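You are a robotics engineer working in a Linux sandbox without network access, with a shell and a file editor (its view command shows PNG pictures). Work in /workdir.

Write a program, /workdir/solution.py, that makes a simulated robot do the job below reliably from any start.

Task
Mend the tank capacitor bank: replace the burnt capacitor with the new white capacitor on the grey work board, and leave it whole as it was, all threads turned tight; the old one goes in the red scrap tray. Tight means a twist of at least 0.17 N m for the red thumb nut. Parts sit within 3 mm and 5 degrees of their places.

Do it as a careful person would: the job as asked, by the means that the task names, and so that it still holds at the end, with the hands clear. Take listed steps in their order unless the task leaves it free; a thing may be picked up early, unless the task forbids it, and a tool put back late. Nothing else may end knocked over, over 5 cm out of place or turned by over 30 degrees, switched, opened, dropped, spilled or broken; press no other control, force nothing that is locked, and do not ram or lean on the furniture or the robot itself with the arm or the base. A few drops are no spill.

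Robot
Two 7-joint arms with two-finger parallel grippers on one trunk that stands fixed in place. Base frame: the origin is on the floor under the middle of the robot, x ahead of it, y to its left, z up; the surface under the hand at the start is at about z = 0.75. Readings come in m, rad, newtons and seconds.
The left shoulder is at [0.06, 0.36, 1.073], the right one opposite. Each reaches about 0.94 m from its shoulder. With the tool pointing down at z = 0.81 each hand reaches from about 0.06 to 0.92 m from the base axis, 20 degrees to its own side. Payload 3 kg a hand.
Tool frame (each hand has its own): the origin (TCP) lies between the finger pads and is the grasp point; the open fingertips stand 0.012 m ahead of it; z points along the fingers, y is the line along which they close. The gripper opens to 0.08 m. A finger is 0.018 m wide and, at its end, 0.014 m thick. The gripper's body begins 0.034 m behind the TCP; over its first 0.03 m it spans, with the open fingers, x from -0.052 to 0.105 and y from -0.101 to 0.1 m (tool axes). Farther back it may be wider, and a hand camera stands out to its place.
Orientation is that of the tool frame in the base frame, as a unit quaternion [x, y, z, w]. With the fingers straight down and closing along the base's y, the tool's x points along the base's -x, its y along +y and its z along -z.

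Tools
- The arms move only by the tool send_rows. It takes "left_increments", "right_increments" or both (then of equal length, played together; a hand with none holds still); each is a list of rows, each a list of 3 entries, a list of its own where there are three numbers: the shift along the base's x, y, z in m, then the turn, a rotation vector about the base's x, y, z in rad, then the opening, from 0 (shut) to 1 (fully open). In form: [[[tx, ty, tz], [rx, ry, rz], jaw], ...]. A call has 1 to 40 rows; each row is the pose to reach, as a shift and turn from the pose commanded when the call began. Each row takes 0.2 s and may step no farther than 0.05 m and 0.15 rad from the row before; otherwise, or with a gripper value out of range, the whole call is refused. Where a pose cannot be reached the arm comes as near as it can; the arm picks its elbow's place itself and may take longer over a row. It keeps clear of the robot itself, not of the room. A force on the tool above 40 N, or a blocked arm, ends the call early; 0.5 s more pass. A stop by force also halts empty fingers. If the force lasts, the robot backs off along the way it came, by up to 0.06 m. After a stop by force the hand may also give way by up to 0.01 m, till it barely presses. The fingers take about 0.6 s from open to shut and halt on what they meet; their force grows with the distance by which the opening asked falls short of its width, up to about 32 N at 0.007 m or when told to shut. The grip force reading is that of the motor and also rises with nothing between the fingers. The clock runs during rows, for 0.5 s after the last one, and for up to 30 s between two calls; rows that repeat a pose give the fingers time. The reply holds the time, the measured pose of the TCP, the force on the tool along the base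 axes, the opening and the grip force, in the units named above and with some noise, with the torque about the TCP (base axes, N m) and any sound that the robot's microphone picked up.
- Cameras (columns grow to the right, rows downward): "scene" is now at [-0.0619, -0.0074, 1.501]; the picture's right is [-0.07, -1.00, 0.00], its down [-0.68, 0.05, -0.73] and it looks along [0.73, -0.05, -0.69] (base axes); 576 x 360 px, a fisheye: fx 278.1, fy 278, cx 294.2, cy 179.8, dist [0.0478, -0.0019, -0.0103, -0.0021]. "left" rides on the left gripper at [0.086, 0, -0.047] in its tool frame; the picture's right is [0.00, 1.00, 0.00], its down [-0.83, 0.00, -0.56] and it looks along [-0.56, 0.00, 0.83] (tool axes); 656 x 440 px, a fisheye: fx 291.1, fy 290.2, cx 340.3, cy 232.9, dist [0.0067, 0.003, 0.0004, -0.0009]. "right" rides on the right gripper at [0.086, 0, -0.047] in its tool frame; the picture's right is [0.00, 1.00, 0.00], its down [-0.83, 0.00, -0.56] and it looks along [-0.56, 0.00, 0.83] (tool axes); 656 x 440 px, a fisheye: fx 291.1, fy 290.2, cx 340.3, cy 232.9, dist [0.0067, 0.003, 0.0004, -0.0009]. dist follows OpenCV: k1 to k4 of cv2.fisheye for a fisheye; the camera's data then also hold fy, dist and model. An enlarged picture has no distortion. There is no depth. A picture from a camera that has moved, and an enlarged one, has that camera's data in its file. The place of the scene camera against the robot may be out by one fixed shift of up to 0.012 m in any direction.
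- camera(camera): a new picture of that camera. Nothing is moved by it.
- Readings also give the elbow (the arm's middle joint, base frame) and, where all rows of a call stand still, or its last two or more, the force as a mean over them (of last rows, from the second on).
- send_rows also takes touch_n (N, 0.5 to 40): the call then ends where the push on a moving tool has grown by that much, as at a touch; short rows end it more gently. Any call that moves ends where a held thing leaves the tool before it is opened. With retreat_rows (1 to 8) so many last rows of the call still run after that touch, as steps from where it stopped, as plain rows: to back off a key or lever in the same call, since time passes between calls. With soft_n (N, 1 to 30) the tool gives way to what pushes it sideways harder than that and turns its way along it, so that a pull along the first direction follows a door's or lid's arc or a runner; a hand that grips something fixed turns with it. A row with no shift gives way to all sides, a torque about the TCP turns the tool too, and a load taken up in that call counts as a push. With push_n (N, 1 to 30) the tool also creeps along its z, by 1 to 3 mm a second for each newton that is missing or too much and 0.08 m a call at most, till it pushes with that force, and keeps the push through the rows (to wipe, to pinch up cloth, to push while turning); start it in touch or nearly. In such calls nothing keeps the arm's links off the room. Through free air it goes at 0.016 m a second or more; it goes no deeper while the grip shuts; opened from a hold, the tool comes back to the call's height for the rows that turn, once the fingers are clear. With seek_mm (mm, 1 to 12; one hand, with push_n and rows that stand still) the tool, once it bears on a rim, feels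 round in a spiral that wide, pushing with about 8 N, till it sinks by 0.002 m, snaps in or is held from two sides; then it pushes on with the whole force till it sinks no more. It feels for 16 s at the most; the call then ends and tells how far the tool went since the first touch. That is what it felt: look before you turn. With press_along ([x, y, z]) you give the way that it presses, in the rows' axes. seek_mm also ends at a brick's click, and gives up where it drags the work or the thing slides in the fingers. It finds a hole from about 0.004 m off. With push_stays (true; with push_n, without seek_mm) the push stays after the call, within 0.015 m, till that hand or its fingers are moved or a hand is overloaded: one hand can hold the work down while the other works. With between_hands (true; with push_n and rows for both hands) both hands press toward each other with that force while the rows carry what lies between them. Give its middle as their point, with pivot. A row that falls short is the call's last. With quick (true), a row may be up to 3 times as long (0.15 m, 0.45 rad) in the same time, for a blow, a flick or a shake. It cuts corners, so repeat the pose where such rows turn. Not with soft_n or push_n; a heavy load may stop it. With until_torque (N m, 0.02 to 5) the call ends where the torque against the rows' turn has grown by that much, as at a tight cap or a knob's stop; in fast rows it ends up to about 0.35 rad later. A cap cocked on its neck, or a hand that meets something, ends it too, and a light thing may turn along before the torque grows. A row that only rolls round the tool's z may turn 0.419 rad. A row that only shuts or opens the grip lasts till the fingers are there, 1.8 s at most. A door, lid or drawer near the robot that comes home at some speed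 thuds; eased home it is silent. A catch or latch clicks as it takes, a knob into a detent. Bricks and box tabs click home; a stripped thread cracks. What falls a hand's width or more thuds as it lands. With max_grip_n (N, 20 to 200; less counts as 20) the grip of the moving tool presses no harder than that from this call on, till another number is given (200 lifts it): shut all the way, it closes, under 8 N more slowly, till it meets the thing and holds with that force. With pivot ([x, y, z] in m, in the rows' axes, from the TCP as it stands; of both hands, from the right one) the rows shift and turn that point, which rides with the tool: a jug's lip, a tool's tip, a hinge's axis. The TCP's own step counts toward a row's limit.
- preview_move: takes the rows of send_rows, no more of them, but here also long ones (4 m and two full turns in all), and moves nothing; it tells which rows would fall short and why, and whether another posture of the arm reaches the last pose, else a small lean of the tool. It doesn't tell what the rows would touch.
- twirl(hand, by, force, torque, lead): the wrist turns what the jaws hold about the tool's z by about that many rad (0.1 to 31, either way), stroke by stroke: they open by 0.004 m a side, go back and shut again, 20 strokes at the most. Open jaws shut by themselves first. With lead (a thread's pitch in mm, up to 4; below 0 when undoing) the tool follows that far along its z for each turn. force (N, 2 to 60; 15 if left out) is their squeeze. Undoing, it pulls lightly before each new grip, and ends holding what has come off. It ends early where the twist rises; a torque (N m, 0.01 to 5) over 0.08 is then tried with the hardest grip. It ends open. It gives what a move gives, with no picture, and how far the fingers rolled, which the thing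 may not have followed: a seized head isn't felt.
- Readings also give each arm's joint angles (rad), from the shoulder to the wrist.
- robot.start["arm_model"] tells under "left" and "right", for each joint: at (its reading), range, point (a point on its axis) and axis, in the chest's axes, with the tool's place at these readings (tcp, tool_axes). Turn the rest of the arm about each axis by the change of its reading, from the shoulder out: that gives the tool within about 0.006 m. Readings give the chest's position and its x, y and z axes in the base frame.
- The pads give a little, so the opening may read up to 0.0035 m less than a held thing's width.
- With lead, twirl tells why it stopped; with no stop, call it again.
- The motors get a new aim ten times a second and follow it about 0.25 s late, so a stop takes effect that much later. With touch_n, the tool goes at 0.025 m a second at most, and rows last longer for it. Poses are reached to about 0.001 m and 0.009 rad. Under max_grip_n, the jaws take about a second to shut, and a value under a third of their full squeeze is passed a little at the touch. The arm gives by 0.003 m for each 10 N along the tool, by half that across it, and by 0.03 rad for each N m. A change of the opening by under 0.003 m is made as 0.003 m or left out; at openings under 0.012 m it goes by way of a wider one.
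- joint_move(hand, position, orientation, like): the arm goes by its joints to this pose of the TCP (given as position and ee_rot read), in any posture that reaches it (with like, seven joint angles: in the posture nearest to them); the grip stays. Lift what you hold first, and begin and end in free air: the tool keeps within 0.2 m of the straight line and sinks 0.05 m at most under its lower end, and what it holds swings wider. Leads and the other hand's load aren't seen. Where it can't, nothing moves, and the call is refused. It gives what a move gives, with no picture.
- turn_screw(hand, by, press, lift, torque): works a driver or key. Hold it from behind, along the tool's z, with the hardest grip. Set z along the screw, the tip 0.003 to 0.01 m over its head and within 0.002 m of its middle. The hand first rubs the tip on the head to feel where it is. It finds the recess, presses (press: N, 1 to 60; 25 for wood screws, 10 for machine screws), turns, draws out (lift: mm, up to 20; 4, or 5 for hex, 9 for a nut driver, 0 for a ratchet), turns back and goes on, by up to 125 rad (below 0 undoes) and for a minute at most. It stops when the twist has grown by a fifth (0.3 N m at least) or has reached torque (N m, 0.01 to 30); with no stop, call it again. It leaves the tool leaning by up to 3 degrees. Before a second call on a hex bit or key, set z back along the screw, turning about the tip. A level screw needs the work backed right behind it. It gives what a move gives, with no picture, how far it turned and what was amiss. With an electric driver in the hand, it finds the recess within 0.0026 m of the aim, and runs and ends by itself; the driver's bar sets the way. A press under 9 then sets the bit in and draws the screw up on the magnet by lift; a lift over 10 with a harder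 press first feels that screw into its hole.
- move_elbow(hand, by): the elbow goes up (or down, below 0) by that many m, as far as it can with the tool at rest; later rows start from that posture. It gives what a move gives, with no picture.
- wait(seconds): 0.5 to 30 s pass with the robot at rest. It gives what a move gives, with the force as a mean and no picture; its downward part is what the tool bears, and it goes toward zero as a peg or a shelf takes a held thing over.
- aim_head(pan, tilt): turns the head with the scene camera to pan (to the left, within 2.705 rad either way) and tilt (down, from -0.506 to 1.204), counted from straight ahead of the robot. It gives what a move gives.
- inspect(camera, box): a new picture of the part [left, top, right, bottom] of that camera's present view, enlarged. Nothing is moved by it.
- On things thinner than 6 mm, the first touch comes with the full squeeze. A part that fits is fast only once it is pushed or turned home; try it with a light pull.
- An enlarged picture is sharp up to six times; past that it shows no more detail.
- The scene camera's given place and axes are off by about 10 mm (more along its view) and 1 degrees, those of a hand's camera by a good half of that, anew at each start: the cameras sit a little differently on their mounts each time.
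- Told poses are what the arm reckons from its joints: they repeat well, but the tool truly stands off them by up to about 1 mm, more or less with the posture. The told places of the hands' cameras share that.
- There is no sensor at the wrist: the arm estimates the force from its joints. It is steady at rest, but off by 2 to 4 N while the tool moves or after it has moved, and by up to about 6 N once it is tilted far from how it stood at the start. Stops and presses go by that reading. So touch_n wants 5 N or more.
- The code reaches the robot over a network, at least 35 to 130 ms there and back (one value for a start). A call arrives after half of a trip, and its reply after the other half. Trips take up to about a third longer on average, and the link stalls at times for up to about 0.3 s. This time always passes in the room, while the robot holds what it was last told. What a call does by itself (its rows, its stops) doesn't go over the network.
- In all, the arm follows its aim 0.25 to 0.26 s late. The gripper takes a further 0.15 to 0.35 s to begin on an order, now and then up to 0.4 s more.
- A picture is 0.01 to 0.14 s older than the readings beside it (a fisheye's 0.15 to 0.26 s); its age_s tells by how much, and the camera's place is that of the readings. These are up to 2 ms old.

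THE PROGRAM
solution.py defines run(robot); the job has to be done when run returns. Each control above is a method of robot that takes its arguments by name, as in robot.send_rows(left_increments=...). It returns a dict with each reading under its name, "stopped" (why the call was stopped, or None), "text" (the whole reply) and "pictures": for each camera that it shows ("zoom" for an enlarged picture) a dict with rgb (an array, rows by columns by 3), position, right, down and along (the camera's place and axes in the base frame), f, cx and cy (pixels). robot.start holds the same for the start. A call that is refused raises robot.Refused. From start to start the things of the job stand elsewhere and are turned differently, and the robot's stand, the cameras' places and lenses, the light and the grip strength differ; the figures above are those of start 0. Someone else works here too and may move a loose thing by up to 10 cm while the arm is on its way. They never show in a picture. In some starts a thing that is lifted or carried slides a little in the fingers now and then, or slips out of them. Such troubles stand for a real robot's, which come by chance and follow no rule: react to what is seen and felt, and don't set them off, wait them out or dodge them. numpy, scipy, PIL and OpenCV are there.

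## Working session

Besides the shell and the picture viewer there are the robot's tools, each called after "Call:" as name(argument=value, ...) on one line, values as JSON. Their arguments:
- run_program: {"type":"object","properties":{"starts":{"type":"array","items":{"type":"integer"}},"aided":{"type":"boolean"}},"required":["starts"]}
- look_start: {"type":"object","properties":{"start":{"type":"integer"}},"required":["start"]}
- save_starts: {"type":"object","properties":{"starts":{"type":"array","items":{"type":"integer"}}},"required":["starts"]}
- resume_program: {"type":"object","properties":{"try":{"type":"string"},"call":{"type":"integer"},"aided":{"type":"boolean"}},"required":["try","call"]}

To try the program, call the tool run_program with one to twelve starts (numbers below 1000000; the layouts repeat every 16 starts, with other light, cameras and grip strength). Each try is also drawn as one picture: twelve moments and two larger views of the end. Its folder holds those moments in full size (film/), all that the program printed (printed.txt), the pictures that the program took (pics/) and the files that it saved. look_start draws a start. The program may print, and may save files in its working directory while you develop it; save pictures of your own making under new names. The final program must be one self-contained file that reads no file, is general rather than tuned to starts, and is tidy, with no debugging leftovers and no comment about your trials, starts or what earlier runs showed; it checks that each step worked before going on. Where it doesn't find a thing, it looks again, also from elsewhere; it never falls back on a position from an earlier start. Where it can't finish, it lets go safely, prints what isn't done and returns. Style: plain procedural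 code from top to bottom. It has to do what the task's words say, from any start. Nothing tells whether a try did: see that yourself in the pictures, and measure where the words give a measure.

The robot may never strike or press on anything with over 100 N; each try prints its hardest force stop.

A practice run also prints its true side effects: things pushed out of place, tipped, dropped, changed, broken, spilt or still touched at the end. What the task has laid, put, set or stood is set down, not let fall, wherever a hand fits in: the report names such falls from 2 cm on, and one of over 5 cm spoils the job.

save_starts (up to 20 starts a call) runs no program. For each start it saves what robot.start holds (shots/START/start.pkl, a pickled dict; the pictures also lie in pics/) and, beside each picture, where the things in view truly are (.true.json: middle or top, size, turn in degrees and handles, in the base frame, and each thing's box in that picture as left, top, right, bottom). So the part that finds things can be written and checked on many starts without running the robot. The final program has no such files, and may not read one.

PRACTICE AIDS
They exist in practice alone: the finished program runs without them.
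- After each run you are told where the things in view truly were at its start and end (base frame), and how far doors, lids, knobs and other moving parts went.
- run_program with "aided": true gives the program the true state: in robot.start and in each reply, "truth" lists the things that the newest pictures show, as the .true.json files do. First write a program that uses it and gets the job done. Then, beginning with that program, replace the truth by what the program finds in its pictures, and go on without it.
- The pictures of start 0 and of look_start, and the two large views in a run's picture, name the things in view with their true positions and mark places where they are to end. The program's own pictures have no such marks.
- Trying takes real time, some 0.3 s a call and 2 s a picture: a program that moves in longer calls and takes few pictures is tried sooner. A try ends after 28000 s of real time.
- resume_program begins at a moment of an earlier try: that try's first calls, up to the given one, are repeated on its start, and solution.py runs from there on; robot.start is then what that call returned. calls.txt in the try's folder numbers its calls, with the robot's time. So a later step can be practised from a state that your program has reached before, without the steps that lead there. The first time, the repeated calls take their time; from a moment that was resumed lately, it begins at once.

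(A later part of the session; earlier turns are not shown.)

```bash
cd /workdir && wc -l src/*.py && cat src/a_model.py src/b_see.py
```

```text
  298 src/a_model.py
  240 src/b_see.py
  156 src/c_move.py
  147 src/d_plan.py
  143 src/e_track.py
  253 src/f_handle.py
  166 src/g_run.py
 1403 total
"""Replaces the burnt capacitor of the tank capacitor bank, working with the left arm.

Every part is modelled as a few convex solids. Their outlines are fitted to the hand camera's
pictures, and grips, resting places and paths are planned on a height map of that model.
Poses are 4 x 4 matrices in the base frame. The bank and the board have x along their length,
y toward the robot and z = 0 on top of the board.
"""
import re
from functools import lru_cache
from itertools import product

import cv2
import numpy as np
from numpy.linalg import inv, norm
from scipy.spatial.transform import Rotation

UP = np.array([0.0, 0.0, 1.0])
FINGERS_DOWN = np.diag([-1.0, 1.0, -1.0])
LEFT_SHOULDER = np.array([0.06, 0.36, 1.073])
RIGHT_HAND_REST = np.array([0.42, -0.36, 1.10])
ARM_LENGTH = 0.717         # from the shoulder to the wrist
WRIST_SWEEP = 5.4          # how far the wrist can roll, rad
FULL_OPENING = 0.08
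FINGERTIP = 0.012          # how far the fingertips stand ahead of the tool's origin
FINGER_ROOM = 0.012        # how much wider than a part the fingers open
MARGIN = 0.0012            # least room between the hand and anything else
ROOMS = {7: 0.0, 4: 0.1, 2: 0.3, 0: 0.5}   # millimetres to spare sideways, and what so few cost a plan
TABLE_HEIGHT = 0.75
MAP_CORNER = np.array([0.0, -0.8])
MAP_CELLS = (1600, 1400)   # rows along y and columns along x, a millimetre each

BOARD_THICKNESS = 0.006
STUDS = (-0.084, 0.084)
CUPS = (-0.054, -0.018, 0.018, 0.054)
CAPACITOR_SEAT, BAR_SEAT, SLEEVE_SEAT, GUARD_SEAT, NUT_SEAT = 0.014, 0.060, 0.063, 0.081, 0.0848
NUT_START = NUT_SEAT + 0.006   # where a nut rests on the beginning of the thread
THREAD_PITCH = 0.001
LEAD_PER_RAD = THREAD_PITCH / (2 * np.pi)
SHORT_STROKE = 1.3         # enough to take a snug nut to the twist at which the pads slip, rad
NUT_PRESS = 0.0012         # how far the hand presses a nut down while turning it on
NUT_TORQUE = 0.23          # with a margin over the 0.17 N m asked for
OPEN_GROUND = (-0.19, 0.138)   # in the board's frame: where a toppled part is easiest to grip anew
STEEP = 0.45               # a hand that has to lean more than this cannot feel a part onto its seat
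WORK_AREA = ((-0.35, -0.115), (0.35, 0.21))   # in the board's frame: where things are searched for
OVERSHOOT = 0.008          # how far below its expected rest a part is felt for
SEAT_OFFSETS = ((0, 0), (-0.0014, 0), (0.0014, 0), (0, 0.0012), (0, -0.0012), (-0.0028, 0), (0.0028, 0))

FAINT, SEEN, SURE = 0.35, 0.5, 0.7   # shares of an outline found in a picture
ON_SURFACE = (0.01, 0.01, 0, 0, 0, 0.2)
ANYHOW = (0.01, 0.01, 0.01, 0.3, 0.3, 0.3)
IN_FINGERS = (0, 0, 0.005, 0, 0, 0)
ALONG_STUD = (0.0002, 0.0002, 0.01, 0, 0, 0)
CAMERA_PLAY = (0.0006, 0.0006, 0.0012, 0.0012, 0.0012, 0.0012)

world = {}


class Unfinished(Exception):
    """The job cannot go on."""


class Astray(Exception):
    """The part being handled is not where the model has it."""


# ---------------------------------------------------------------- geometry

def pose(position=(0, 0, 0), turn=(0, 0, 0)):
    result = np.eye(4)
    result[:3, :3] = Rotation.from_rotvec(turn).as_matrix()
    result[:3, 3] = position
    return result


def carry(frame, points):
    return np.asarray(points) @ frame[:3, :3].T + frame[:3, 3]


def nudged(frame, shift=(0, 0, 0), turn=(0, 0, 0)):
    """The pose shifted along the base axes and turned about its own origin."""
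    result = pose(frame[:3, 3] + shift, turn)
    result[:3, :3] = result[:3, :3] @ frame[:3, :3]
    return result


def at_height(frame, height):
    return nudged(frame, UP * (height - frame[2, 3]))


def turn_between(start, goal):
    return Rotation.from_matrix(goal[:3, :3] @ start[:3, :3].T).as_rotvec()


def distance(first, second):
    return norm(first[:3, 3] - second[:3, 3])


def sideways(kind, first, second):
    """How far any point of a thing of this kind moves sideways between two poses."""
    return norm((carry(first, kind["bulk"]) - carry(second, kind["bulk"]))[:, :2], axis=1).max()


def yaw_of(frame):
    return np.arctan2(frame[1, 0], frame[0, 0])


def lean_of(frame):
    return np.arccos(np.clip(frame[2, 2], -1, 1))


def slant_of(grip):
    """How far the hand leans when the part that it holds in this grip is upright."""
    return np.pi - lean_of(grip)


def wrap(angle):
    return (angle + np.pi) % (2 * np.pi) - np.pi


def unit(vectors):
    return vectors / np.maximum(norm(vectors, axis=-1, keepdims=True), 1e-12)


def ramp(value, zero, one):
    return np.clip((value - zero) / (one - zero), 0, 1)


# ---------------------------------------------------------------- the parts

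def prism(plan, low, high, colour=None, hollow=False):
    """An upright convex solid: its planes, points along its edges and points that fill it."""
    bottom, top = (np.c_[plan, np.full(len(plan), height)] for height in (low, high))
    sides = unit(np.cross(np.roll(top, -1, 0) - top, UP))
    points, ways, faces = [], [], []
    for i, side in enumerate(sides):
        j = (i + 1) % len(sides)
        for start, end, other in ((top[i], top[j], UP), (bottom[i], bottom[j], -UP),
                                  (bottom[i], top[i], sides[i - 1])):
            count = int(np.clip(np.ceil(norm(end - start) / 0.003), 1, 50))
            points += [start + (end - start) * (k + 0.5) / count for k in range(count)]
            ways += [unit(end - start)] * count
            faces += [(side, other)] * count
    normals = np.vstack([sides, UP, -UP])
    offsets = np.r_[(sides * top).sum(1), high, -low]
    spans = [np.linspace(a, b, int((b - a) / 0.005) + 2)
             for a, b in zip(np.min(plan, 0), np.max(plan, 0))]
    grid = np.stack(np.meshgrid(*spans, np.linspace(low, high, 3)), -1).reshape(-1, 3)
    corners = np.vstack([bottom, top])
    bulk = np.vstack([corners, grid[(grid @ normals.T < offsets + 1e-6).all(1)]])
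    return dict(points=np.array(points), ways=np.array(ways), faces=np.array(faces), bulk=bulk,
                normals=normals, offsets=offsets, corners=corners, colour=colour, hollow=hollow)


def disc(diameter, low, high, colour=None, x=0.0):
    angles = np.arange(24) * np.pi / 12
    radius = 0.503 * diameter
    return prism(np.c_[x + radius * np.cos(angles), radius * np.sin(angles)], low, high, colour)


def block(xs, ys, low, high, **looks):
    (left, right), (near, far) = sorted(xs), sorted(ys)
    return prism([(left, near), (right, near), (right, far), (left, far)], low, high, **looks)


def slab(length, width, low, high, **looks):
    return block((-length / 2, length / 2), (-width / 2, width / 2), low, high, **looks)


def skin(lows, highs, step):
    """Points all over a box but for its face of least z."""
    spans = [np.linspace(low, high, int((high - low) / step) + 2) for low, high in zip(lows, highs)]
    grid = np.stack(np.meshgrid(*spans), -1).reshape(-1, 3)
    return grid[(grid == highs).any(1) | (grid == lows)[:, :2].any(1)]


def shape(*solids, slop=0.0012, topples=(), **handling):
    """A kind of thing. Its first solid is the one by whose colour it is searched for.

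    slop is how far its true outline may lie off the model, and topples lists the turns about its x
    at which it may lie after a fall. A part that is handled has the width and the top of its grip,
    a place in the board's frame to be parked near, and its form.
    """
    filled = [solid for solid in solids if not solid["hollow"]]
    return dict(handling, slop=slop, topples=topples, filled=filled,
                marks=[solid for solid in solids if solid["colour"]],
                bulk=np.vstack([solid["bulk"] for solid in filled]),
                normals=np.vstack([solid["normals"] for solid in filled]),
                offsets=np.concatenate([solid["offsets"] for solid in filled]),
                firsts=np.cumsum([0] + [len(solid["offsets"]) for solid in filled[:-1]]))


NUT = shape(disc(0.0244, 0.0038, 0.013, "red"), disc(0.016, 0, 0.0038),
            width=0.0244, top=0.013, parking=(0.096, 0.08), form="round", topples=(np.pi, np.pi / 2))
SLEEVE = shape(disc(0.018, 0, 0.018, "blue"),
               width=0.018, top=0.018, parking=(0.032, 0.08), form="round", topples=(np.pi / 2,))
CAPACITOR = shape(disc(0.026, 0.0435, 0.046, "blue"), disc(0.0255, 0.0025, 0.0435, "any"),
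                  disc(0.026, 0, 0.0025, "blue"), disc(0.0045, 0.046, 0.053, "any"),
                  width=0.026, top=0.046, parking=(0.12, 0.08), form="round", topples=(np.pi / 2, 0.8))
BURNT = shape(disc(0.026, 0, 0.046, "dark"), disc(0.0045, 0.046, 0.053, "any"),
              width=0.026, top=0.046, parking=(0.12, 0.08), form="round", topples=(np.pi / 2, 0.8))
BAR = shape(slab(0.02, 0.02, 0.003, 0.017, colour="red"), slab(0.19, 0.02, 0, 0.003, colour="any"),
            width=0.02, top=0.017, parking=(0.0, 0.12), form="strip", topples=(np.pi / 2, -np.pi / 2))
GUARD = shape(slab(0.196, 0.034, 0, 0.004, colour="yellow"), slab(0.05, 0.012, 0.004, 0.019),
              width=0.05, top=0.019, parking=(0.0, 0.157), form="strip", topples=(2.16, -2.16))
BASE = shape(slab(0.196, 0.08, 0.0132, 0.0136, colour="brown"), slab(0.196, 0.08, 0, 0.0132),
             *[disc(0.006, 0.0136, 0.099, x=x) for x in STUDS],
             *[disc(0.033, 0.0136, 0.020, x=x) for x in CUPS], form="strip")
TRAY = shape(slab(0.098, 0.098, 0, 0.028, colour="red", hollow=True), slab(0.098, 0.098, 0, 0.004),
             *[block((x, 0.9 * x), (-0.049, 0.049), 0, 0.028) for x in (-0.049, 0.049)],
             *[block((-0.049, 0.049), (y, 0.9 * y), 0, 0.028) for y in (-0.049, 0.049)],
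             slop=0.003, form="box")
# The board comes with its two rails and with the room taken by the leaflet that leans behind it.
BOARD = shape(slab(0.64, 0.2, -BOARD_THICKNESS, 0, colour="grey"),
              *[block((x - 0.006, x + 0.006), (-0.078, 0.053), 0, 0.01) for x in (0.16, 0.26)],
              *[block((-0.36, 0.11), (-0.115 - y, -0.124 - y), 0, 0.012 + 1.97 * y)
                for y in np.arange(15) * 0.009], slop=0.003)
# In the tool's frame: the gripper's body, the camera's bracket, the camera, the box opposite, the wrist.
HAND_BODY = np.vstack([skin((-0.027, -0.104, -0.10), (0.027, 0.104, -0.034), 0.006),
                       skin((0.027, -0.017, -0.10), (0.113, 0.017, -0.054), 0.006),
                       skin((0.081, -0.017, -0.054), (0.106, 0.017, -0.042), 0.006),
                       skin((-0.055, -0.019, -0.10), (-0.027, 0.019, -0.042), 0.006),
                       skin((-0.09, -0.09, -0.2), (0.09, 0.09, -0.10), 0.02)])


@lru_cache(maxsize=None)
def fingers(millimetres):
    half = millimetres / 2000
    return shape(*[block((-side, side), (sign * (half + inner), sign * (half + outer)), low, high)
                   for sign in (1, -1)
                   for side, inner, outer, low, high in ((0.009, 0, 0.0145, -0.010, 0.012),
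                                                         (0.011, 0.004, 0.036, -0.034, -0.010))])


def add_thing(name, kind, place="loose"):
    """Enters a thing in the model. Its place is a seat (x, z) on the bank, or a word; known is
    the pose in which the hand left it or a close look found it."""
    thing = dict(name=name, shape=kind, place=place, seat=place, pose=None, known=None,
                 seen=False, toppled=False)
    world["things"].append(thing)
    return thing


def is_seat(place):
    return isinstance(place, tuple)


def seat_pose(seat):
    return world["base"]["pose"] @ pose((seat[0], 0, seat[1]))


def seated():
    return [thing for thing in world["things"] if is_seat(thing["place"])]


def set_bank(base_pose):
    world["base"]["pose"] = base_pose
    for thing in seated():
        thing["pose"] = seat_pose(thing["place"])


def others(*things):
    """All things of known pose but the given ones."""
    names = [thing["name"] for thing in things if thing]
    return [thing for thing in world["things"]
            if thing["pose"] is not None and thing["name"] not in names]


def depth_in(points, thing):
    """How deep the deepest of these points lies inside the thing; below 0 if they keep clear of it."""
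    kind = thing["shape"]
    outside = carry(inv(thing["pose"]), points) @ kind["normals"].T - kind["offsets"]
    return -np.maximum.reduceat(outside, kind["firsts"], axis=1).min()


def relief(things):
    """A height map of the table with these things on it, each a little wider than it is."""
    heights = np.full(MAP_CELLS, world["table"], np.float32)
    solids = [carry(thing["pose"], solid["corners"])
              for thing in things for solid in thing["shape"]["filled"]]
    for corners in sorted(solids, key=lambda corners: corners[:, 2].max()):
        cells = np.rint((corners[:, :2] - MAP_CORNER) * 1000).astype(np.int32)
        cv2.fillConvexPoly(heights, cv2.convexHull(cells), float(corners[:, 2].max()))
    return widened(heights, 1)


def widened(heights, millimetres):
    return cv2.dilate(heights, cv2.getStructuringElement(cv2.MORPH_ELLIPSE, (2 * millimetres + 1,) * 2))


def floor_under(points, heights):
    cells = np.rint((points[..., :2] - MAP_CORNER) * 1000).astype(int)
    return heights[cells[..., 1].clip(0, MAP_CELLS[0] - 1), cells[..., 0].clip(0, MAP_CELLS[1] - 1)]


def clearance(points, heights):
    return (points[:, 2] - floor_under(points, heights)).min()


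# ---------------------------------------------------------------- seeing

def prepared(picture, hand=None):
    """A picture with balanced colours; one of the left hand's has that hand's pose with it."""
    picture = dict(picture, hand=hand, image=(picture["rgb"] * world["gain"]).astype(np.float32))
    correct_camera(picture)
    return picture


def correct_camera(picture):
    """Sets the camera's place and axes, allowing for how it really sits on the hand."""
    turn = picture["hand"]["pose"][:3, :3] if picture["hand"] else np.zeros((3, 3))
    told = np.array([picture["right"], picture["down"], picture["along"]]).T
    picture["eye"] = picture["position"] + turn @ world["mount"][:3]
    picture["axes"] = Rotation.from_rotvec(turn @ world["mount"][3:]).as_matrix() @ told


def take_picture():
    opening = round(world["reading"]["left_opening"] * 1000)
    picture = world["robot"].camera(camera="left")["pictures"]["left"]
    return prepared(picture, dict(pose=tool(), shape=fingers(opening)))


def project(picture, points):
    x, y, z = np.moveaxis((points - picture["eye"]) @ picture["axes"], -1, 0)
    radius = np.maximum(np.hypot(x, y), 1e-9)
    angle = np.arctan2(radius, z)
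    scale = angle * np.polyval([*picture["dist"][::-1], 1], angle ** 2) / radius
    return np.stack([picture["cx"] + picture["f"] * x * scale,
                     picture["cy"] + picture["fy"] * y * scale], -1).astype(np.float32)


def sample(picture, image, points):
    return cv2.remap(image, project(picture, points), None, cv2.INTER_LINEAR)


def in_view(picture, points):
    rows, columns = picture["image"].shape[:2]
    pixels = project(picture, points)
    rays = unit(points - picture["eye"])
    inside = (pixels > 4).all(-1) & (pixels < (columns - 5, rows - 5)).all(-1)
    inside &= rays @ picture["axes"][:, 2] > np.cos(1.08)
    if picture["hand"]:
        inside &= rays @ picture["hand"]["pose"][:3, 2] > np.cos(1.22)
    return inside


def unhidden(picture, points, things):
    """Which points are in view with none of these things, and no finger, in front of them."""
    free = in_view(picture, points)
    nearly_there = 1 - 0.003 / norm(points - picture["eye"], axis=1, keepdims=True)
    for thing in things + ([picture["hand"]] if picture["hand"] else []):
        kind, frame = thing["shape"], inv(thing["pose"])
        eye = carry(frame, picture["eye"])
        slopes = (carry(frame, points) - eye) @ kind["normals"].T + 1e-12
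        crossings = (kind["offsets"] - kind["normals"] @ eye) / slopes
        enter = np.maximum.reduceat(np.where(slopes < 0, crossings, 0), kind["firsts"], axis=1)
        leave = np.minimum.reduceat(np.where(slopes > 0, crossings, 1), kind["firsts"], axis=1)
        free &= ~(enter < np.minimum(leave, nearly_there)).any(1)
    return free


def likeness(rgb, colour):
    """How much these balanced pixels look like the named colour, from 0 to 1."""
    red, green, blue = np.moveaxis(rgb, -1, 0)
    level = rgb.max(-1)
    saturation = (level - rgb.min(-1)) / (level + 0.03)
    if colour == "dark":
        return ramp(rgb.mean(-1), 0.27, 0.17) * ramp(red - 2.5 * green, 0.05, 0.0)
    if colour == "grey":
        return ramp(saturation, 0.2, 0.1) * ramp(level, 0.2, 0.3)
    hue = np.degrees(np.arctan2(1.732 * (green - blue), 2 * red - green - blue))
    middle, span, pale, full = {"red": (0, 10, 0.25, 0.4), "yellow": (51, 12, 0.35, 0.5),
                                "blue": (-132, 28, 0.14, 0.26), "brown": (14, 22, 0.12, 0.25)}[colour]
    return ramp(np.abs(hue - middle), span + 5, span - 2) * ramp(saturation, pale, full)


def outline(solid, frame, eye):
    """Points on a solid's silhouette as seen from the eye, with the outward direction at each."""
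    sights = solid["points"] - carry(inv(frame), eye)
    facing = (solid["faces"] * sights[:, None]).sum(-1) < 0
    rim = facing[:, 0] != facing[:, 1]
    outward = unit(np.cross(solid["ways"][rim], sights[rim]))
    outward *= np.sign((outward * solid["faces"][rim].sum(1)).sum(1, keepdims=True))
    return carry(frame, solid["points"][rim]), outward @ frame[:3, :3].T


def edge_offsets(picture, points, outward, colour, reach):
    """How far outward of each point the colour ends in the picture; NaN where no edge is in reach."""
    blur = 4
    step = norm(points - picture["eye"], axis=1) / picture["f"] / 2
    count = int(reach / np.median(step)) + blur + 2
    offsets = np.arange(-count, count + 1) * step[:, None]
    rgb = sample(picture, picture["image"], points[:, None] + outward[:, None] * offsets[..., None])
    offsets = offsets[:, blur:-blur]
    tint = rgb if colour in ("any", "dark") else rgb - rgb.mean(-1, keepdims=True)
    score = np.sqrt(norm(tint[:, :-2 * blur] - tint[:, 2 * blur:], axis=-1))
    score *= 1 - 0.5 * (offsets / offsets[:, -1:]) ** 2
    if colour == "any":
        score *= 0.5
    else:
        like = likeness(rgb, colour)
        score *= like[:, :-2 * blur] * (1.15 - like[:, 2 * blur:])
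    each, best = np.arange(len(points)), score.argmax(1)
    across = tint[each[:, None], best[:, None] + np.arange(2 * blur + 1)]
    jump = across[:, :1] - across[:, -1:]
    inner = ((across - across[:, -1:]) * jump).sum(-1) / np.maximum((jump ** 2).sum(-1), 1e-9)
    found = offsets[each, best] + (inner.clip(0, 1).sum(1) - 0.5 - blur) * step
    return np.where(score[each, best] > (0.09 if colour == "brown" else 0.15), found, np.nan)


def edge_equations(group, pictures, reach, about):
    """Relates the edges found to small moves of the group and of the camera on the hand.

    Also gives the share of the visible outline that lies on an edge, or None if little shows.
    """
    rows, shares = [np.zeros((0, 13))], []
    centre, axes, things = about[:3, 3], about[:3, :3], others(*group) + group
    for picture, thing in product(pictures, group):
        matches = []
        for solid in thing["shape"]["marks"]:
            points, outward = outline(solid, thing["pose"], picture["eye"])
            free = unhidden(picture, points + 0.0007 * outward, things)
            if free.sum() <= len(free) / 4:
                if matches:
                    continue
                break
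            points, outward = points[free], outward[free]
            found = edge_offsets(picture, points, outward, solid["colour"], reach)
            rays, turn = points - picture["eye"], picture["hand"]["pose"][:3, :3]
            matches.append(np.mean(np.abs(found) < thing["shape"]["slop"] + 0.002 * norm(rays, axis=1)))
            row = np.c_[outward @ axes, np.cross(points - centre, outward) @ axes,
                        -outward @ turn, -np.cross(rays, outward) @ turn, found]
            rows.append(row[np.isfinite(found)] * (0.5 if solid["colour"] == "any" else 1))
        if matches:
            shares.append(matches[0] * (0.6 + 0.4 * np.mean(matches[1:] or matches)))
    rows = np.vstack(rows)
    return rows[:, :12], rows[:, 12], np.mean(shares) if shares else None


def fit(group, pictures, freedom, reach=0.004, about=None, camera_play=np.zeros(6)):
    """Moves a rigid group of things until its outlines lie on the edges in the pictures.

    freedom holds the expected shifts and turns, along the base axes or those of the frame about;
    with camera_play the camera's seat on the hand is tuned as well. Returns the first thing's pose
    and the share of the outline that was found, which is None if the group is out of sight.
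    """
    if about is None:
        middle = group[0]["shape"]["marks"][0]["corners"].mean(0)
        about = pose(carry(group[0]["pose"], middle))
    stiffness = (0.0003 / np.maximum(np.r_[freedom, camera_play], 1e-8)) ** 2
    moved = np.r_[np.zeros(6), world["mount"] * (np.array(camera_play) > 0)]
    finest = 1.25 * group[0]["shape"]["slop"]
    spans = np.geomspace(reach, finest, 2 + int(2 * np.log2(max(reach / finest, 1))))
    for span in [*spans, finest]:
        rows, offsets, share = edge_equations(group, pictures, span, about)
        change = np.zeros(12)
        for _ in range(5):
            weighted = rows.T / (1 + ((offsets - rows @ change) / (span / 4)) ** 2)
            change = np.linalg.solve(weighted @ rows + np.diag(stiffness),
                                     weighted @ offsets - stiffness * moved)
        moved += change
        motion = about @ pose(change[:3], change[3:6]) @ inv(about)
        about = nudged(about, about[:3, :3] @ change[:3])
        group = [dict(thing, pose=motion @ thing["pose"]) for thing in group]
        if np.any(camera_play):
            world["mount"] = moved[6:].copy()
            for picture in pictures:
                correct_camera(picture)
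    return group[0]["pose"], share


def is_seen(share):
    return share is not None and share >= SEEN


def patches(picture, thing, height):
    """Patches of the thing's colour that no other thing explains, taken to lie this far above
    whatever is beneath them. Each is its middle, its length and its direction."""
    mark, known, cell = thing["shape"]["marks"][0], others(thing), 0.002
    mask = cv2.GaussianBlur(likeness(picture["image"], mark["colour"]), (0, 0), 1.0)
    for other in known:
        for solid in other["shape"]["marks"]:
            corners = carry(other["pose"], solid["corners"])
            if solid["colour"] == mark["colour"] and in_view(picture, corners).any():
                hull = cv2.convexHull(np.rint(project(picture, corners)).astype(np.int32))
                cv2.fillConvexPoly(mask, hull, 0)
                cv2.polylines(mask, [hull], True, 0, 5)
    xs, ys = np.meshgrid(np.arange(0.3, 1.1, cell), np.arange(-0.5, 0.6, cell))
    ground = np.dstack([xs, ys])
    points = np.dstack([ground, floor_under(ground, relief(known)) + height])
    shown = (sample(picture, mask, points) > 0.5) & in_view(picture, points)
    if world["board"]["pose"] is not None:
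        on_board = carry(inv(world["board"]["pose"]), points)[..., :2]
        shown &= ((on_board > WORK_AREA[0]) & (on_board < WORK_AREA[1])).all(-1)
    count, labels, sizes, _ = cv2.connectedComponentsWithStats(
        cv2.morphologyEx(shown.astype(np.uint8), cv2.MORPH_CLOSE, np.ones((3, 3), np.uint8)))
    expected = np.ptp(mark["corners"][:, :2], axis=0).prod() / cell ** 2
    misfit = np.abs(np.log(sizes[:, cv2.CC_STAT_AREA] / expected))
    found = []
    for label in sorted(range(1, count), key=misfit.__getitem__):
        patch = points[labels == label]
        middle = np.r_[patch[:, :2].mean(0), np.median(patch[:, 2])]
        if misfit[label] > 2.3 or len(found) == 6:
            break
        if unhidden(picture, middle[None], known)[0]:
            way = np.linalg.eigh(np.cov(patch[:, :2].T))[1][:, 1]
            found.append((middle, np.ptp(patch[:, :2] @ way), np.arctan2(way[1], way[0])))
    return found


def likely_poses(picture, thing, leans):
    """Poses in which the thing, leaning in one of these ways, would account for a patch of its colour."""
    kind = thing["shape"]
    middle = kind["marks"][0]["corners"].mean(0)
    yaw = 0 if thing["pose"] is None else yaw_of(thing["pose"])
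    for lean in leans:
        leaning = pose(turn=(lean, 0, 0))
        height = carry(leaning, middle)[2] - carry(leaning, kind["bulk"])[:, 2].min()
        spins = {"strip": sorted(np.arange(-15, 16) * 0.1, key=abs), "box": np.arange(6) * np.pi / 12,
                 "round": np.arange(12) * np.pi / 6 if 0 < lean < np.pi else [0]}[kind["form"]]
        for (centre, _, _), spin in product(patches(picture, thing, height), spins):
            turned = nudged(leaning, turn=UP * (yaw + spin))
            yield nudged(turned, centre - carry(turned, middle))


def search(thing, pictures, within=np.inf, fallen=False, freedom=ON_SURFACE):
    """The pose within this distance of the thing's last that explains the pictures best, and its share."""
    kind, best, best_share = thing["shape"], None, 0.0
    for guess in likely_poses(pictures[0], thing, (0, *kind["topples"]) if fallen else (0,)):
        if thing["pose"] is None or distance(guess, thing["pose"]) < within:
            found, share = fit([dict(thing, pose=guess)], pictures, freedom, reach=0.009)
            bulk = carry(found, kind["bulk"])
            if (share or 0) > best_share and all(depth_in(bulk, other) < 0.004 for other in others(thing)):
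                best, best_share = found, share
            if best_share > 0.9 and not fallen:
                break
    return best, best_share
```

```bash
cd /workdir && cat src/c_move.py src/d_plan.py
```

```text
# ---------------------------------------------------------------- moving

def tool(hand="left"):
    reading = world["reading"]
    return pose(reading[hand + "_position"], Rotation.from_quat(reading[hand + "_ee_rot"]).as_rotvec())


def hand_pose(position, heading, tilt=0.0, lean=0.0):
    """The tool looks down, its camera trailing the heading; a tilt lowers the camera's side."""
    result = pose(position)
    result[:3, :3] = Rotation.from_euler("ZYX", [heading, -tilt, lean]).as_matrix() @ FINGERS_DOWN
    return result


def middle_heading(frame):
    """The heading at which the wrist is in the middle of its range at this place."""
    x, y, _ = frame[:3, 3] - LEFT_SHOULDER
    return np.arctan2(y, x) - 0.85


def hand_angles(frame):
    heading, pitch, lean = Rotation.from_matrix(frame[:3, :3] @ FINGERS_DOWN).as_euler("ZYX")
    middle = middle_heading(frame)
    return np.array([middle + wrap(heading - middle), -pitch, lean])


def working_heading():
    """The heading with the camera in front of the board, facing it."""
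    return yaw_of(world["board"]["pose"]) - np.pi / 2


def overreach(frame):
    """How much longer the arm would have to be for this pose."""
    to_wrist = frame[:3, 3] - 0.207 * frame[:3, 2] - LEFT_SHOULDER
    along = to_wrist @ frame[:3, 2]
    return np.hypot(along, norm(to_wrist - along * frame[:3, 2]) - 0.088) - ARM_LENGTH


def reachable(frame):
    """Whether the wrist's roll and the arm's length allow this pose."""
    roll_room = WRIST_SWEEP / 2 - abs(hand_angles(frame)[0] - middle_heading(frame))
    return overreach(frame) < 0 and roll_room > 0.5 * (np.pi - lean_of(frame)) - 0.2


def drawn_in(poses):
    """The poses, each moved toward the shoulder as far as the arm's length demands."""
    return [nudged(p, unit((LEFT_SHOULDER - p[:3, 3]) * (1, 1, 0)) * 1.2 * max(overreach(p), 0))
            for p in poses]


def path(start, goal, step, turn_step=0.13):
    """Poses from start to goal along a straight line, the wrist staying within its range."""
    first, last = (np.r_[frame[:3, 3], hand_angles(frame)] for frame in (start, goal))
    count = int(max(norm((last - first)[:3]) / step, np.abs(last - first)[3:].sum() / turn_step)) + 1
    return [hand_pose(between[:3], *between[3:]) for between in np.linspace(first, last, count + 1)[1:]]


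def row(shift=(0, 0, 0), turn=(0, 0, 0)):
    return [[float(x) for x in shift], [float(x) for x in turn], world["opening"] / FULL_OPENING]


def send(rows, **options):
    """Plays rows on the left arm and tells whether they ran to their end."""
    reading = world["reading"] = world["robot"].send_rows(left_increments=rows, **options)
    held = world["held"]
    if held:
        held["pose"] = tool() @ held["grip"]
        if reading["left_opening"] < held["shape"]["width"] - 0.005:
            world["held"] = None
            raise Astray("it slipped out of the fingers")
    return not reading["stopped"]


def follow(poses, **options):
    start = tool()
    for first in range(0, len(poses), 22):
        part = poses[first:first + 22]
        if not send([row(p[:3, 3] - start[:3, 3], turn_between(start, p)) for p in part], **options):
            return False
        start = part[-1]
    return True


def feel_along(height, force=7):
    """Goes straight up or down to this height and tells whether a touch stopped it sooner."""
    return not follow(path(tool(), at_height(tool(), height), 0.005), touch_n=force)


def set_fingers(opening):
    world["opening"] = float(opening)
    send([row()])


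def roll(opening, rise, angle):
    """Sets the fingers, then the height, then turns the downward hand anticlockwise from above."""
    world["opening"] = float(opening)
    count = int(abs(angle) / 0.4) + 1
    send([row()] + [row(UP * rise, UP * angle * k / count) for k in range(count + 1)])


def hand_points(opening):
    return np.vstack([HAND_BODY, fingers(round(opening * 1000))["bulk"]])


def free_height(poses):
    """The lowest height of the tool at which the hand and its load touch nothing at these poses."""
    held = world["held"]
    points = hand_points(world["reading"]["left_opening"])
    if held:
        points = np.vstack([points, carry(held["grip"], held["shape"]["bulk"])])
    heights = relief(others(held))
    return max(frame[2, 3] - clearance(carry(frame, points), heights) for frame in poses)


def above(goal, gap, lowest=0.0):
    return at_height(goal, max(free_height([goal]) + gap, goal[2, 3] + gap, lowest))


def travel(goal):
    """Goes to a pose in free air, over everything on the way, and comes to rest there."""
    for _ in range(3):
        start = tool()
        level = free_height([start, goal] + drawn_in(path(start, goal, 0.01, 0.06))) + 0.013
        if distance(at_height(start, goal[2, 3]), goal) < 0.004 and norm(turn_between(start, goal)) < 0.04:
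            level = 0.0
        corners = [at_height(end, max(level, end[2, 3])) for end in (start, goal)]
        poses = []
        for begin, end in zip([start] + corners, corners + [goal]):
            if distance(begin, end) > 0.001 or norm(turn_between(begin, end)) > 0.01:
                poses += drawn_in(path(begin, end, 0.035) + [end])
        arrived = follow((poses or [goal]) + [goal])
        if arrived and distance(tool(), goal) < 0.003 and norm(turn_between(tool(), goal)) < 0.03:
            return
        if not arrived:
            feel_along(tool()[2, 3] + 0.03, force=15)
    raise Unfinished("the hand cannot get to where it is needed")


def go_over(spot, height, aside=0.0):
    """Brings the tool this high above the table and as nearly over the spot as the arm can."""
    offset = np.r_[spot[:2], world["table"]] - LEFT_SHOULDER
    for share in np.linspace(1, 0.6, 21):
        view = hand_pose(LEFT_SHOULDER + offset * (share, share, 1), working_heading() + aside)
        view = above(view, 0.02, world["table"] + height)
        if reachable(view):
            travel(view)
            return


def rest_right_arm():
    shift = RIGHT_HAND_REST - tool("right")[:3, 3]
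    count = int(norm(shift) / 0.045) + 1
    world["reading"] = world["robot"].send_rows(
        right_increments=[[(shift * (k + 1) / count).tolist(), [0, 0, 0], 1.0] for k in range(count)])


# ---------------------------------------------------------------- planning

def hand_fits(frame, kind, heights, margin=MARGIN):
    """Whether the hand can be here, both open and shut on a part of this kind."""
    return (clearance(carry(frame, hand_points(kind["width"] + FINGER_ROOM)), heights) > margin
            and clearance(carry(frame, hand_points(kind["width"])), heights) > margin
            and reachable(frame))


def arm_agrees(frame):
    """Asks the robot about a pose that leans so far that a joint's limit may forbid it."""
    if lean_of(frame) > np.pi - 0.2:
        return True
    start = tool()
    rows = [row(p[:3, 3] - start[:3, 3], turn_between(start, p)) for p in path(start, frame, 0.1, 0.5)]
    return "fall short" not in world["robot"].preview_move(left_increments=rows)["text"]


def grasps(thing):
    """Tool poses that would hold the thing, each with a cost that is low for a plain, deep grip."""
    kind, frame = thing["shape"], thing["pose"]
    basis, headings = np.eye(4), working_heading() + np.arange(24) * np.pi / 12
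    if kind["form"] == "strip":
        basis = pose(turn=UP * yaw_of(frame)) @ pose(turn=(0, -np.arcsin(frame[2, 0]), 0))
        headings = (-np.pi / 2, np.pi / 2)
    elif abs(frame[2, 2]) < 0.99:
        headings = np.arctan2(frame[1, 2], frame[0, 2]) + np.array([0, np.pi])
    depths, rises = (0.009,), (0.005, 0.0075, 0.0102, 0.0128)
    if lean_of(frame) > STEEP:
        depths, rises = (0.009, 0.003, -0.002, kind["top"] / 2, kind["top"] - 0.009), rises[:2]
    options = []
    for heading, tilt in product(headings, np.arange(-11, 8) * 0.075):
        turned = basis @ hand_pose((0, 0, 0), heading, tilt)
        cost = slant_of(inv(turned) @ frame) + 0.15 * abs(wrap(yaw_of(turned) + np.pi - working_heading()))
        for depth, rise in product(depths, rises):
            grasp = turned.copy()
            grasp[:3, 3] = carry(frame, (0, 0, kind["top"] - depth)) + UP * rise
            options.append((cost + 15 * rise + 10 * abs(depth - 0.009), grasp))
    return options


def way_in(thing, grasp, heights):
    """The pose to which the open hand can come straight down, to go on along its fingers to the
    grasp; None if the thing itself, or anything on this height map, is in the way."""
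    points = hand_points(thing["shape"]["width"] + FINGER_ROOM)
    if depth_in(carry(grasp, points), thing) < -MARGIN:
        for entry in (grasp, grasp @ pose(UP * -0.025)):
            if clearance(carry(entry, points), heights) > MARGIN:
                return entry
    return None


def resting_turns(thing, target):
    """Ways in which the thing may be turned when it is let go: upright, or else leaning ever more.

    A leaning part falls toward upright when let go, if it leans less than it takes to topple it.
    """
    holder, slant = inv(thing["grip"]), slant_of(thing["grip"])
    closing = holder[:3, 1] * np.copysign(1, holder[:3, 1] @ np.cross(UP, holder[:3, 2]))
    if is_seat(target):
        leans = [0] if slant < STEEP else []
    else:
        leans = (0, np.pi / 2) if target == "tray" else np.arange(0, slant + 0.01, 0.1)
    for lean in leans:
        turned = pose(turn=closing * lean)
        if thing["shape"]["form"] == "strip":
            owner = world["base"] if is_seat(target) else world["board"]
            spins = [yaw_of(owner["pose"]) - yaw_of(turned)]
        else:
            present = yaw_of(turned @ holder) + np.pi
            spins = working_heading() - present + np.array(sorted(range(-12, 12), key=abs)) * np.pi / 12
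        yield [nudged(turned, turn=UP * spin) for spin in spins]


def free_spots(thing, target, heights):
    """Points at which the thing could rest at the target, the handiest first."""
    kind = thing["shape"]
    if is_seat(target):
        return [seat_pose(target)[:3, 3]]
    if target == "tray":
        steps = sorted(product((0, 0.018, -0.018), repeat=2), key=norm)
        return [carry(world["tray"]["pose"], (x, y, 0.004)) for x, y in steps]
    length, width = np.ptp(kind["bulk"][:, :2], axis=0) + 0.011
    side = np.sign(carry(inv(world["board"]["pose"]), thing["pose"][:3, 3])[0])
    near, spots = np.multiply(kind["parking"], (side, 1)), []
    if thing["toppled"]:
        near, length, width = OPEN_GROUND, length + 0.025, width + 0.025
    footprint = np.array([(x, y, 0) for x in np.linspace(-length / 2, length / 2, int(length / 0.005) + 2)
                          for y in np.linspace(-width / 2, width / 2, int(width / 0.005) + 2)])
    grid = product(np.arange(-20, 14) * 0.016, (0.157, 0.138, 0.12, 0.08, 0.04, 0.0, -0.04, -0.08))
    for x, y in sorted(grid, key=lambda xy: norm(np.subtract(xy, near) * (1, 2))):
        points = carry(world["board"]["pose"], footprint + (x, y, 0))
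        floors = floor_under(points, heights)
        if np.ptp(floors) < 0.001 and floors[0] < points[0, 2] + 0.001:
            spots.append(np.r_[points[:, :2].mean(0), floors[0]])
    return spots[:60]


def plan_release(thing, target):
    """A tool pose at which the thing, held as it is, rests at the target; None if there is none."""
    heights = relief(others(thing))
    spots = free_spots(thing, target, heights)
    for room, margin in [*product(ROOMS, [MARGIN]), (0, -MARGIN)]:
        release = release_at(thing, target, spots, widened(heights, room), margin)
        if release is not None:
            return release
    return None


def release_at(thing, target, spots, heights, margin):
    kind, to_tool = thing["shape"], inv(thing["grip"])
    for turns in resting_turns(thing, target):
        body = carry(turns[0], kind["bulk"])[:, 2].min()
        if carry(turns[0] @ to_tool, hand_points(kind["width"]))[:, 2].min() < body + margin:
            continue
        for spot, turned in product(spots, turns):
            middle = carry(turned, (0, 0, kind["top"] / 2))
            release = nudged(turned, spot - np.r_[middle[:2], body]) @ to_tool
            if hand_fits(release, kind, heights, margin) and arm_agrees(release):
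                return release
    return None


def plan_grasp(thing, target):
    """A tool pose at which the thing can be gripped and from which it can reach the target."""
    kind, bare, with_it = thing["shape"], relief(others(thing)), relief(others())
    spots, maps, tried = free_spots(thing, target, bare), {room: widened(bare, room) for room in ROOMS}, set()
    for (_, grasp), room in sorted(product(grasps(thing), ROOMS), key=lambda way: way[0][0] + ROOMS[way[1]]):
        grip = inv(grasp) @ thing["pose"]
        holding = (room, *np.round(grip[:3, 2:], 3).ravel())
        if holding in tried or not hand_fits(grasp, kind, maps[room]):
            continue
        if way_in(thing, grasp, with_it) is None:
            continue
        if release_at(dict(thing, grip=grip), target, spots, maps[room], MARGIN) is None:
            tried.add(holding)
        elif arm_agrees(grasp):
            return grasp
    return None


def plan_turn(nut, end):
    """The tool pose round a nut on its stud, with the wrist this far (-1 to 1) along its range."""
    spot = nudged(nut["pose"], UP * (NUT["top"] + 0.003))
    return drawn_in([hand_pose(spot[:3, 3], middle_heading(spot) + end * WRIST_SWEEP / 2)])[0]
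```

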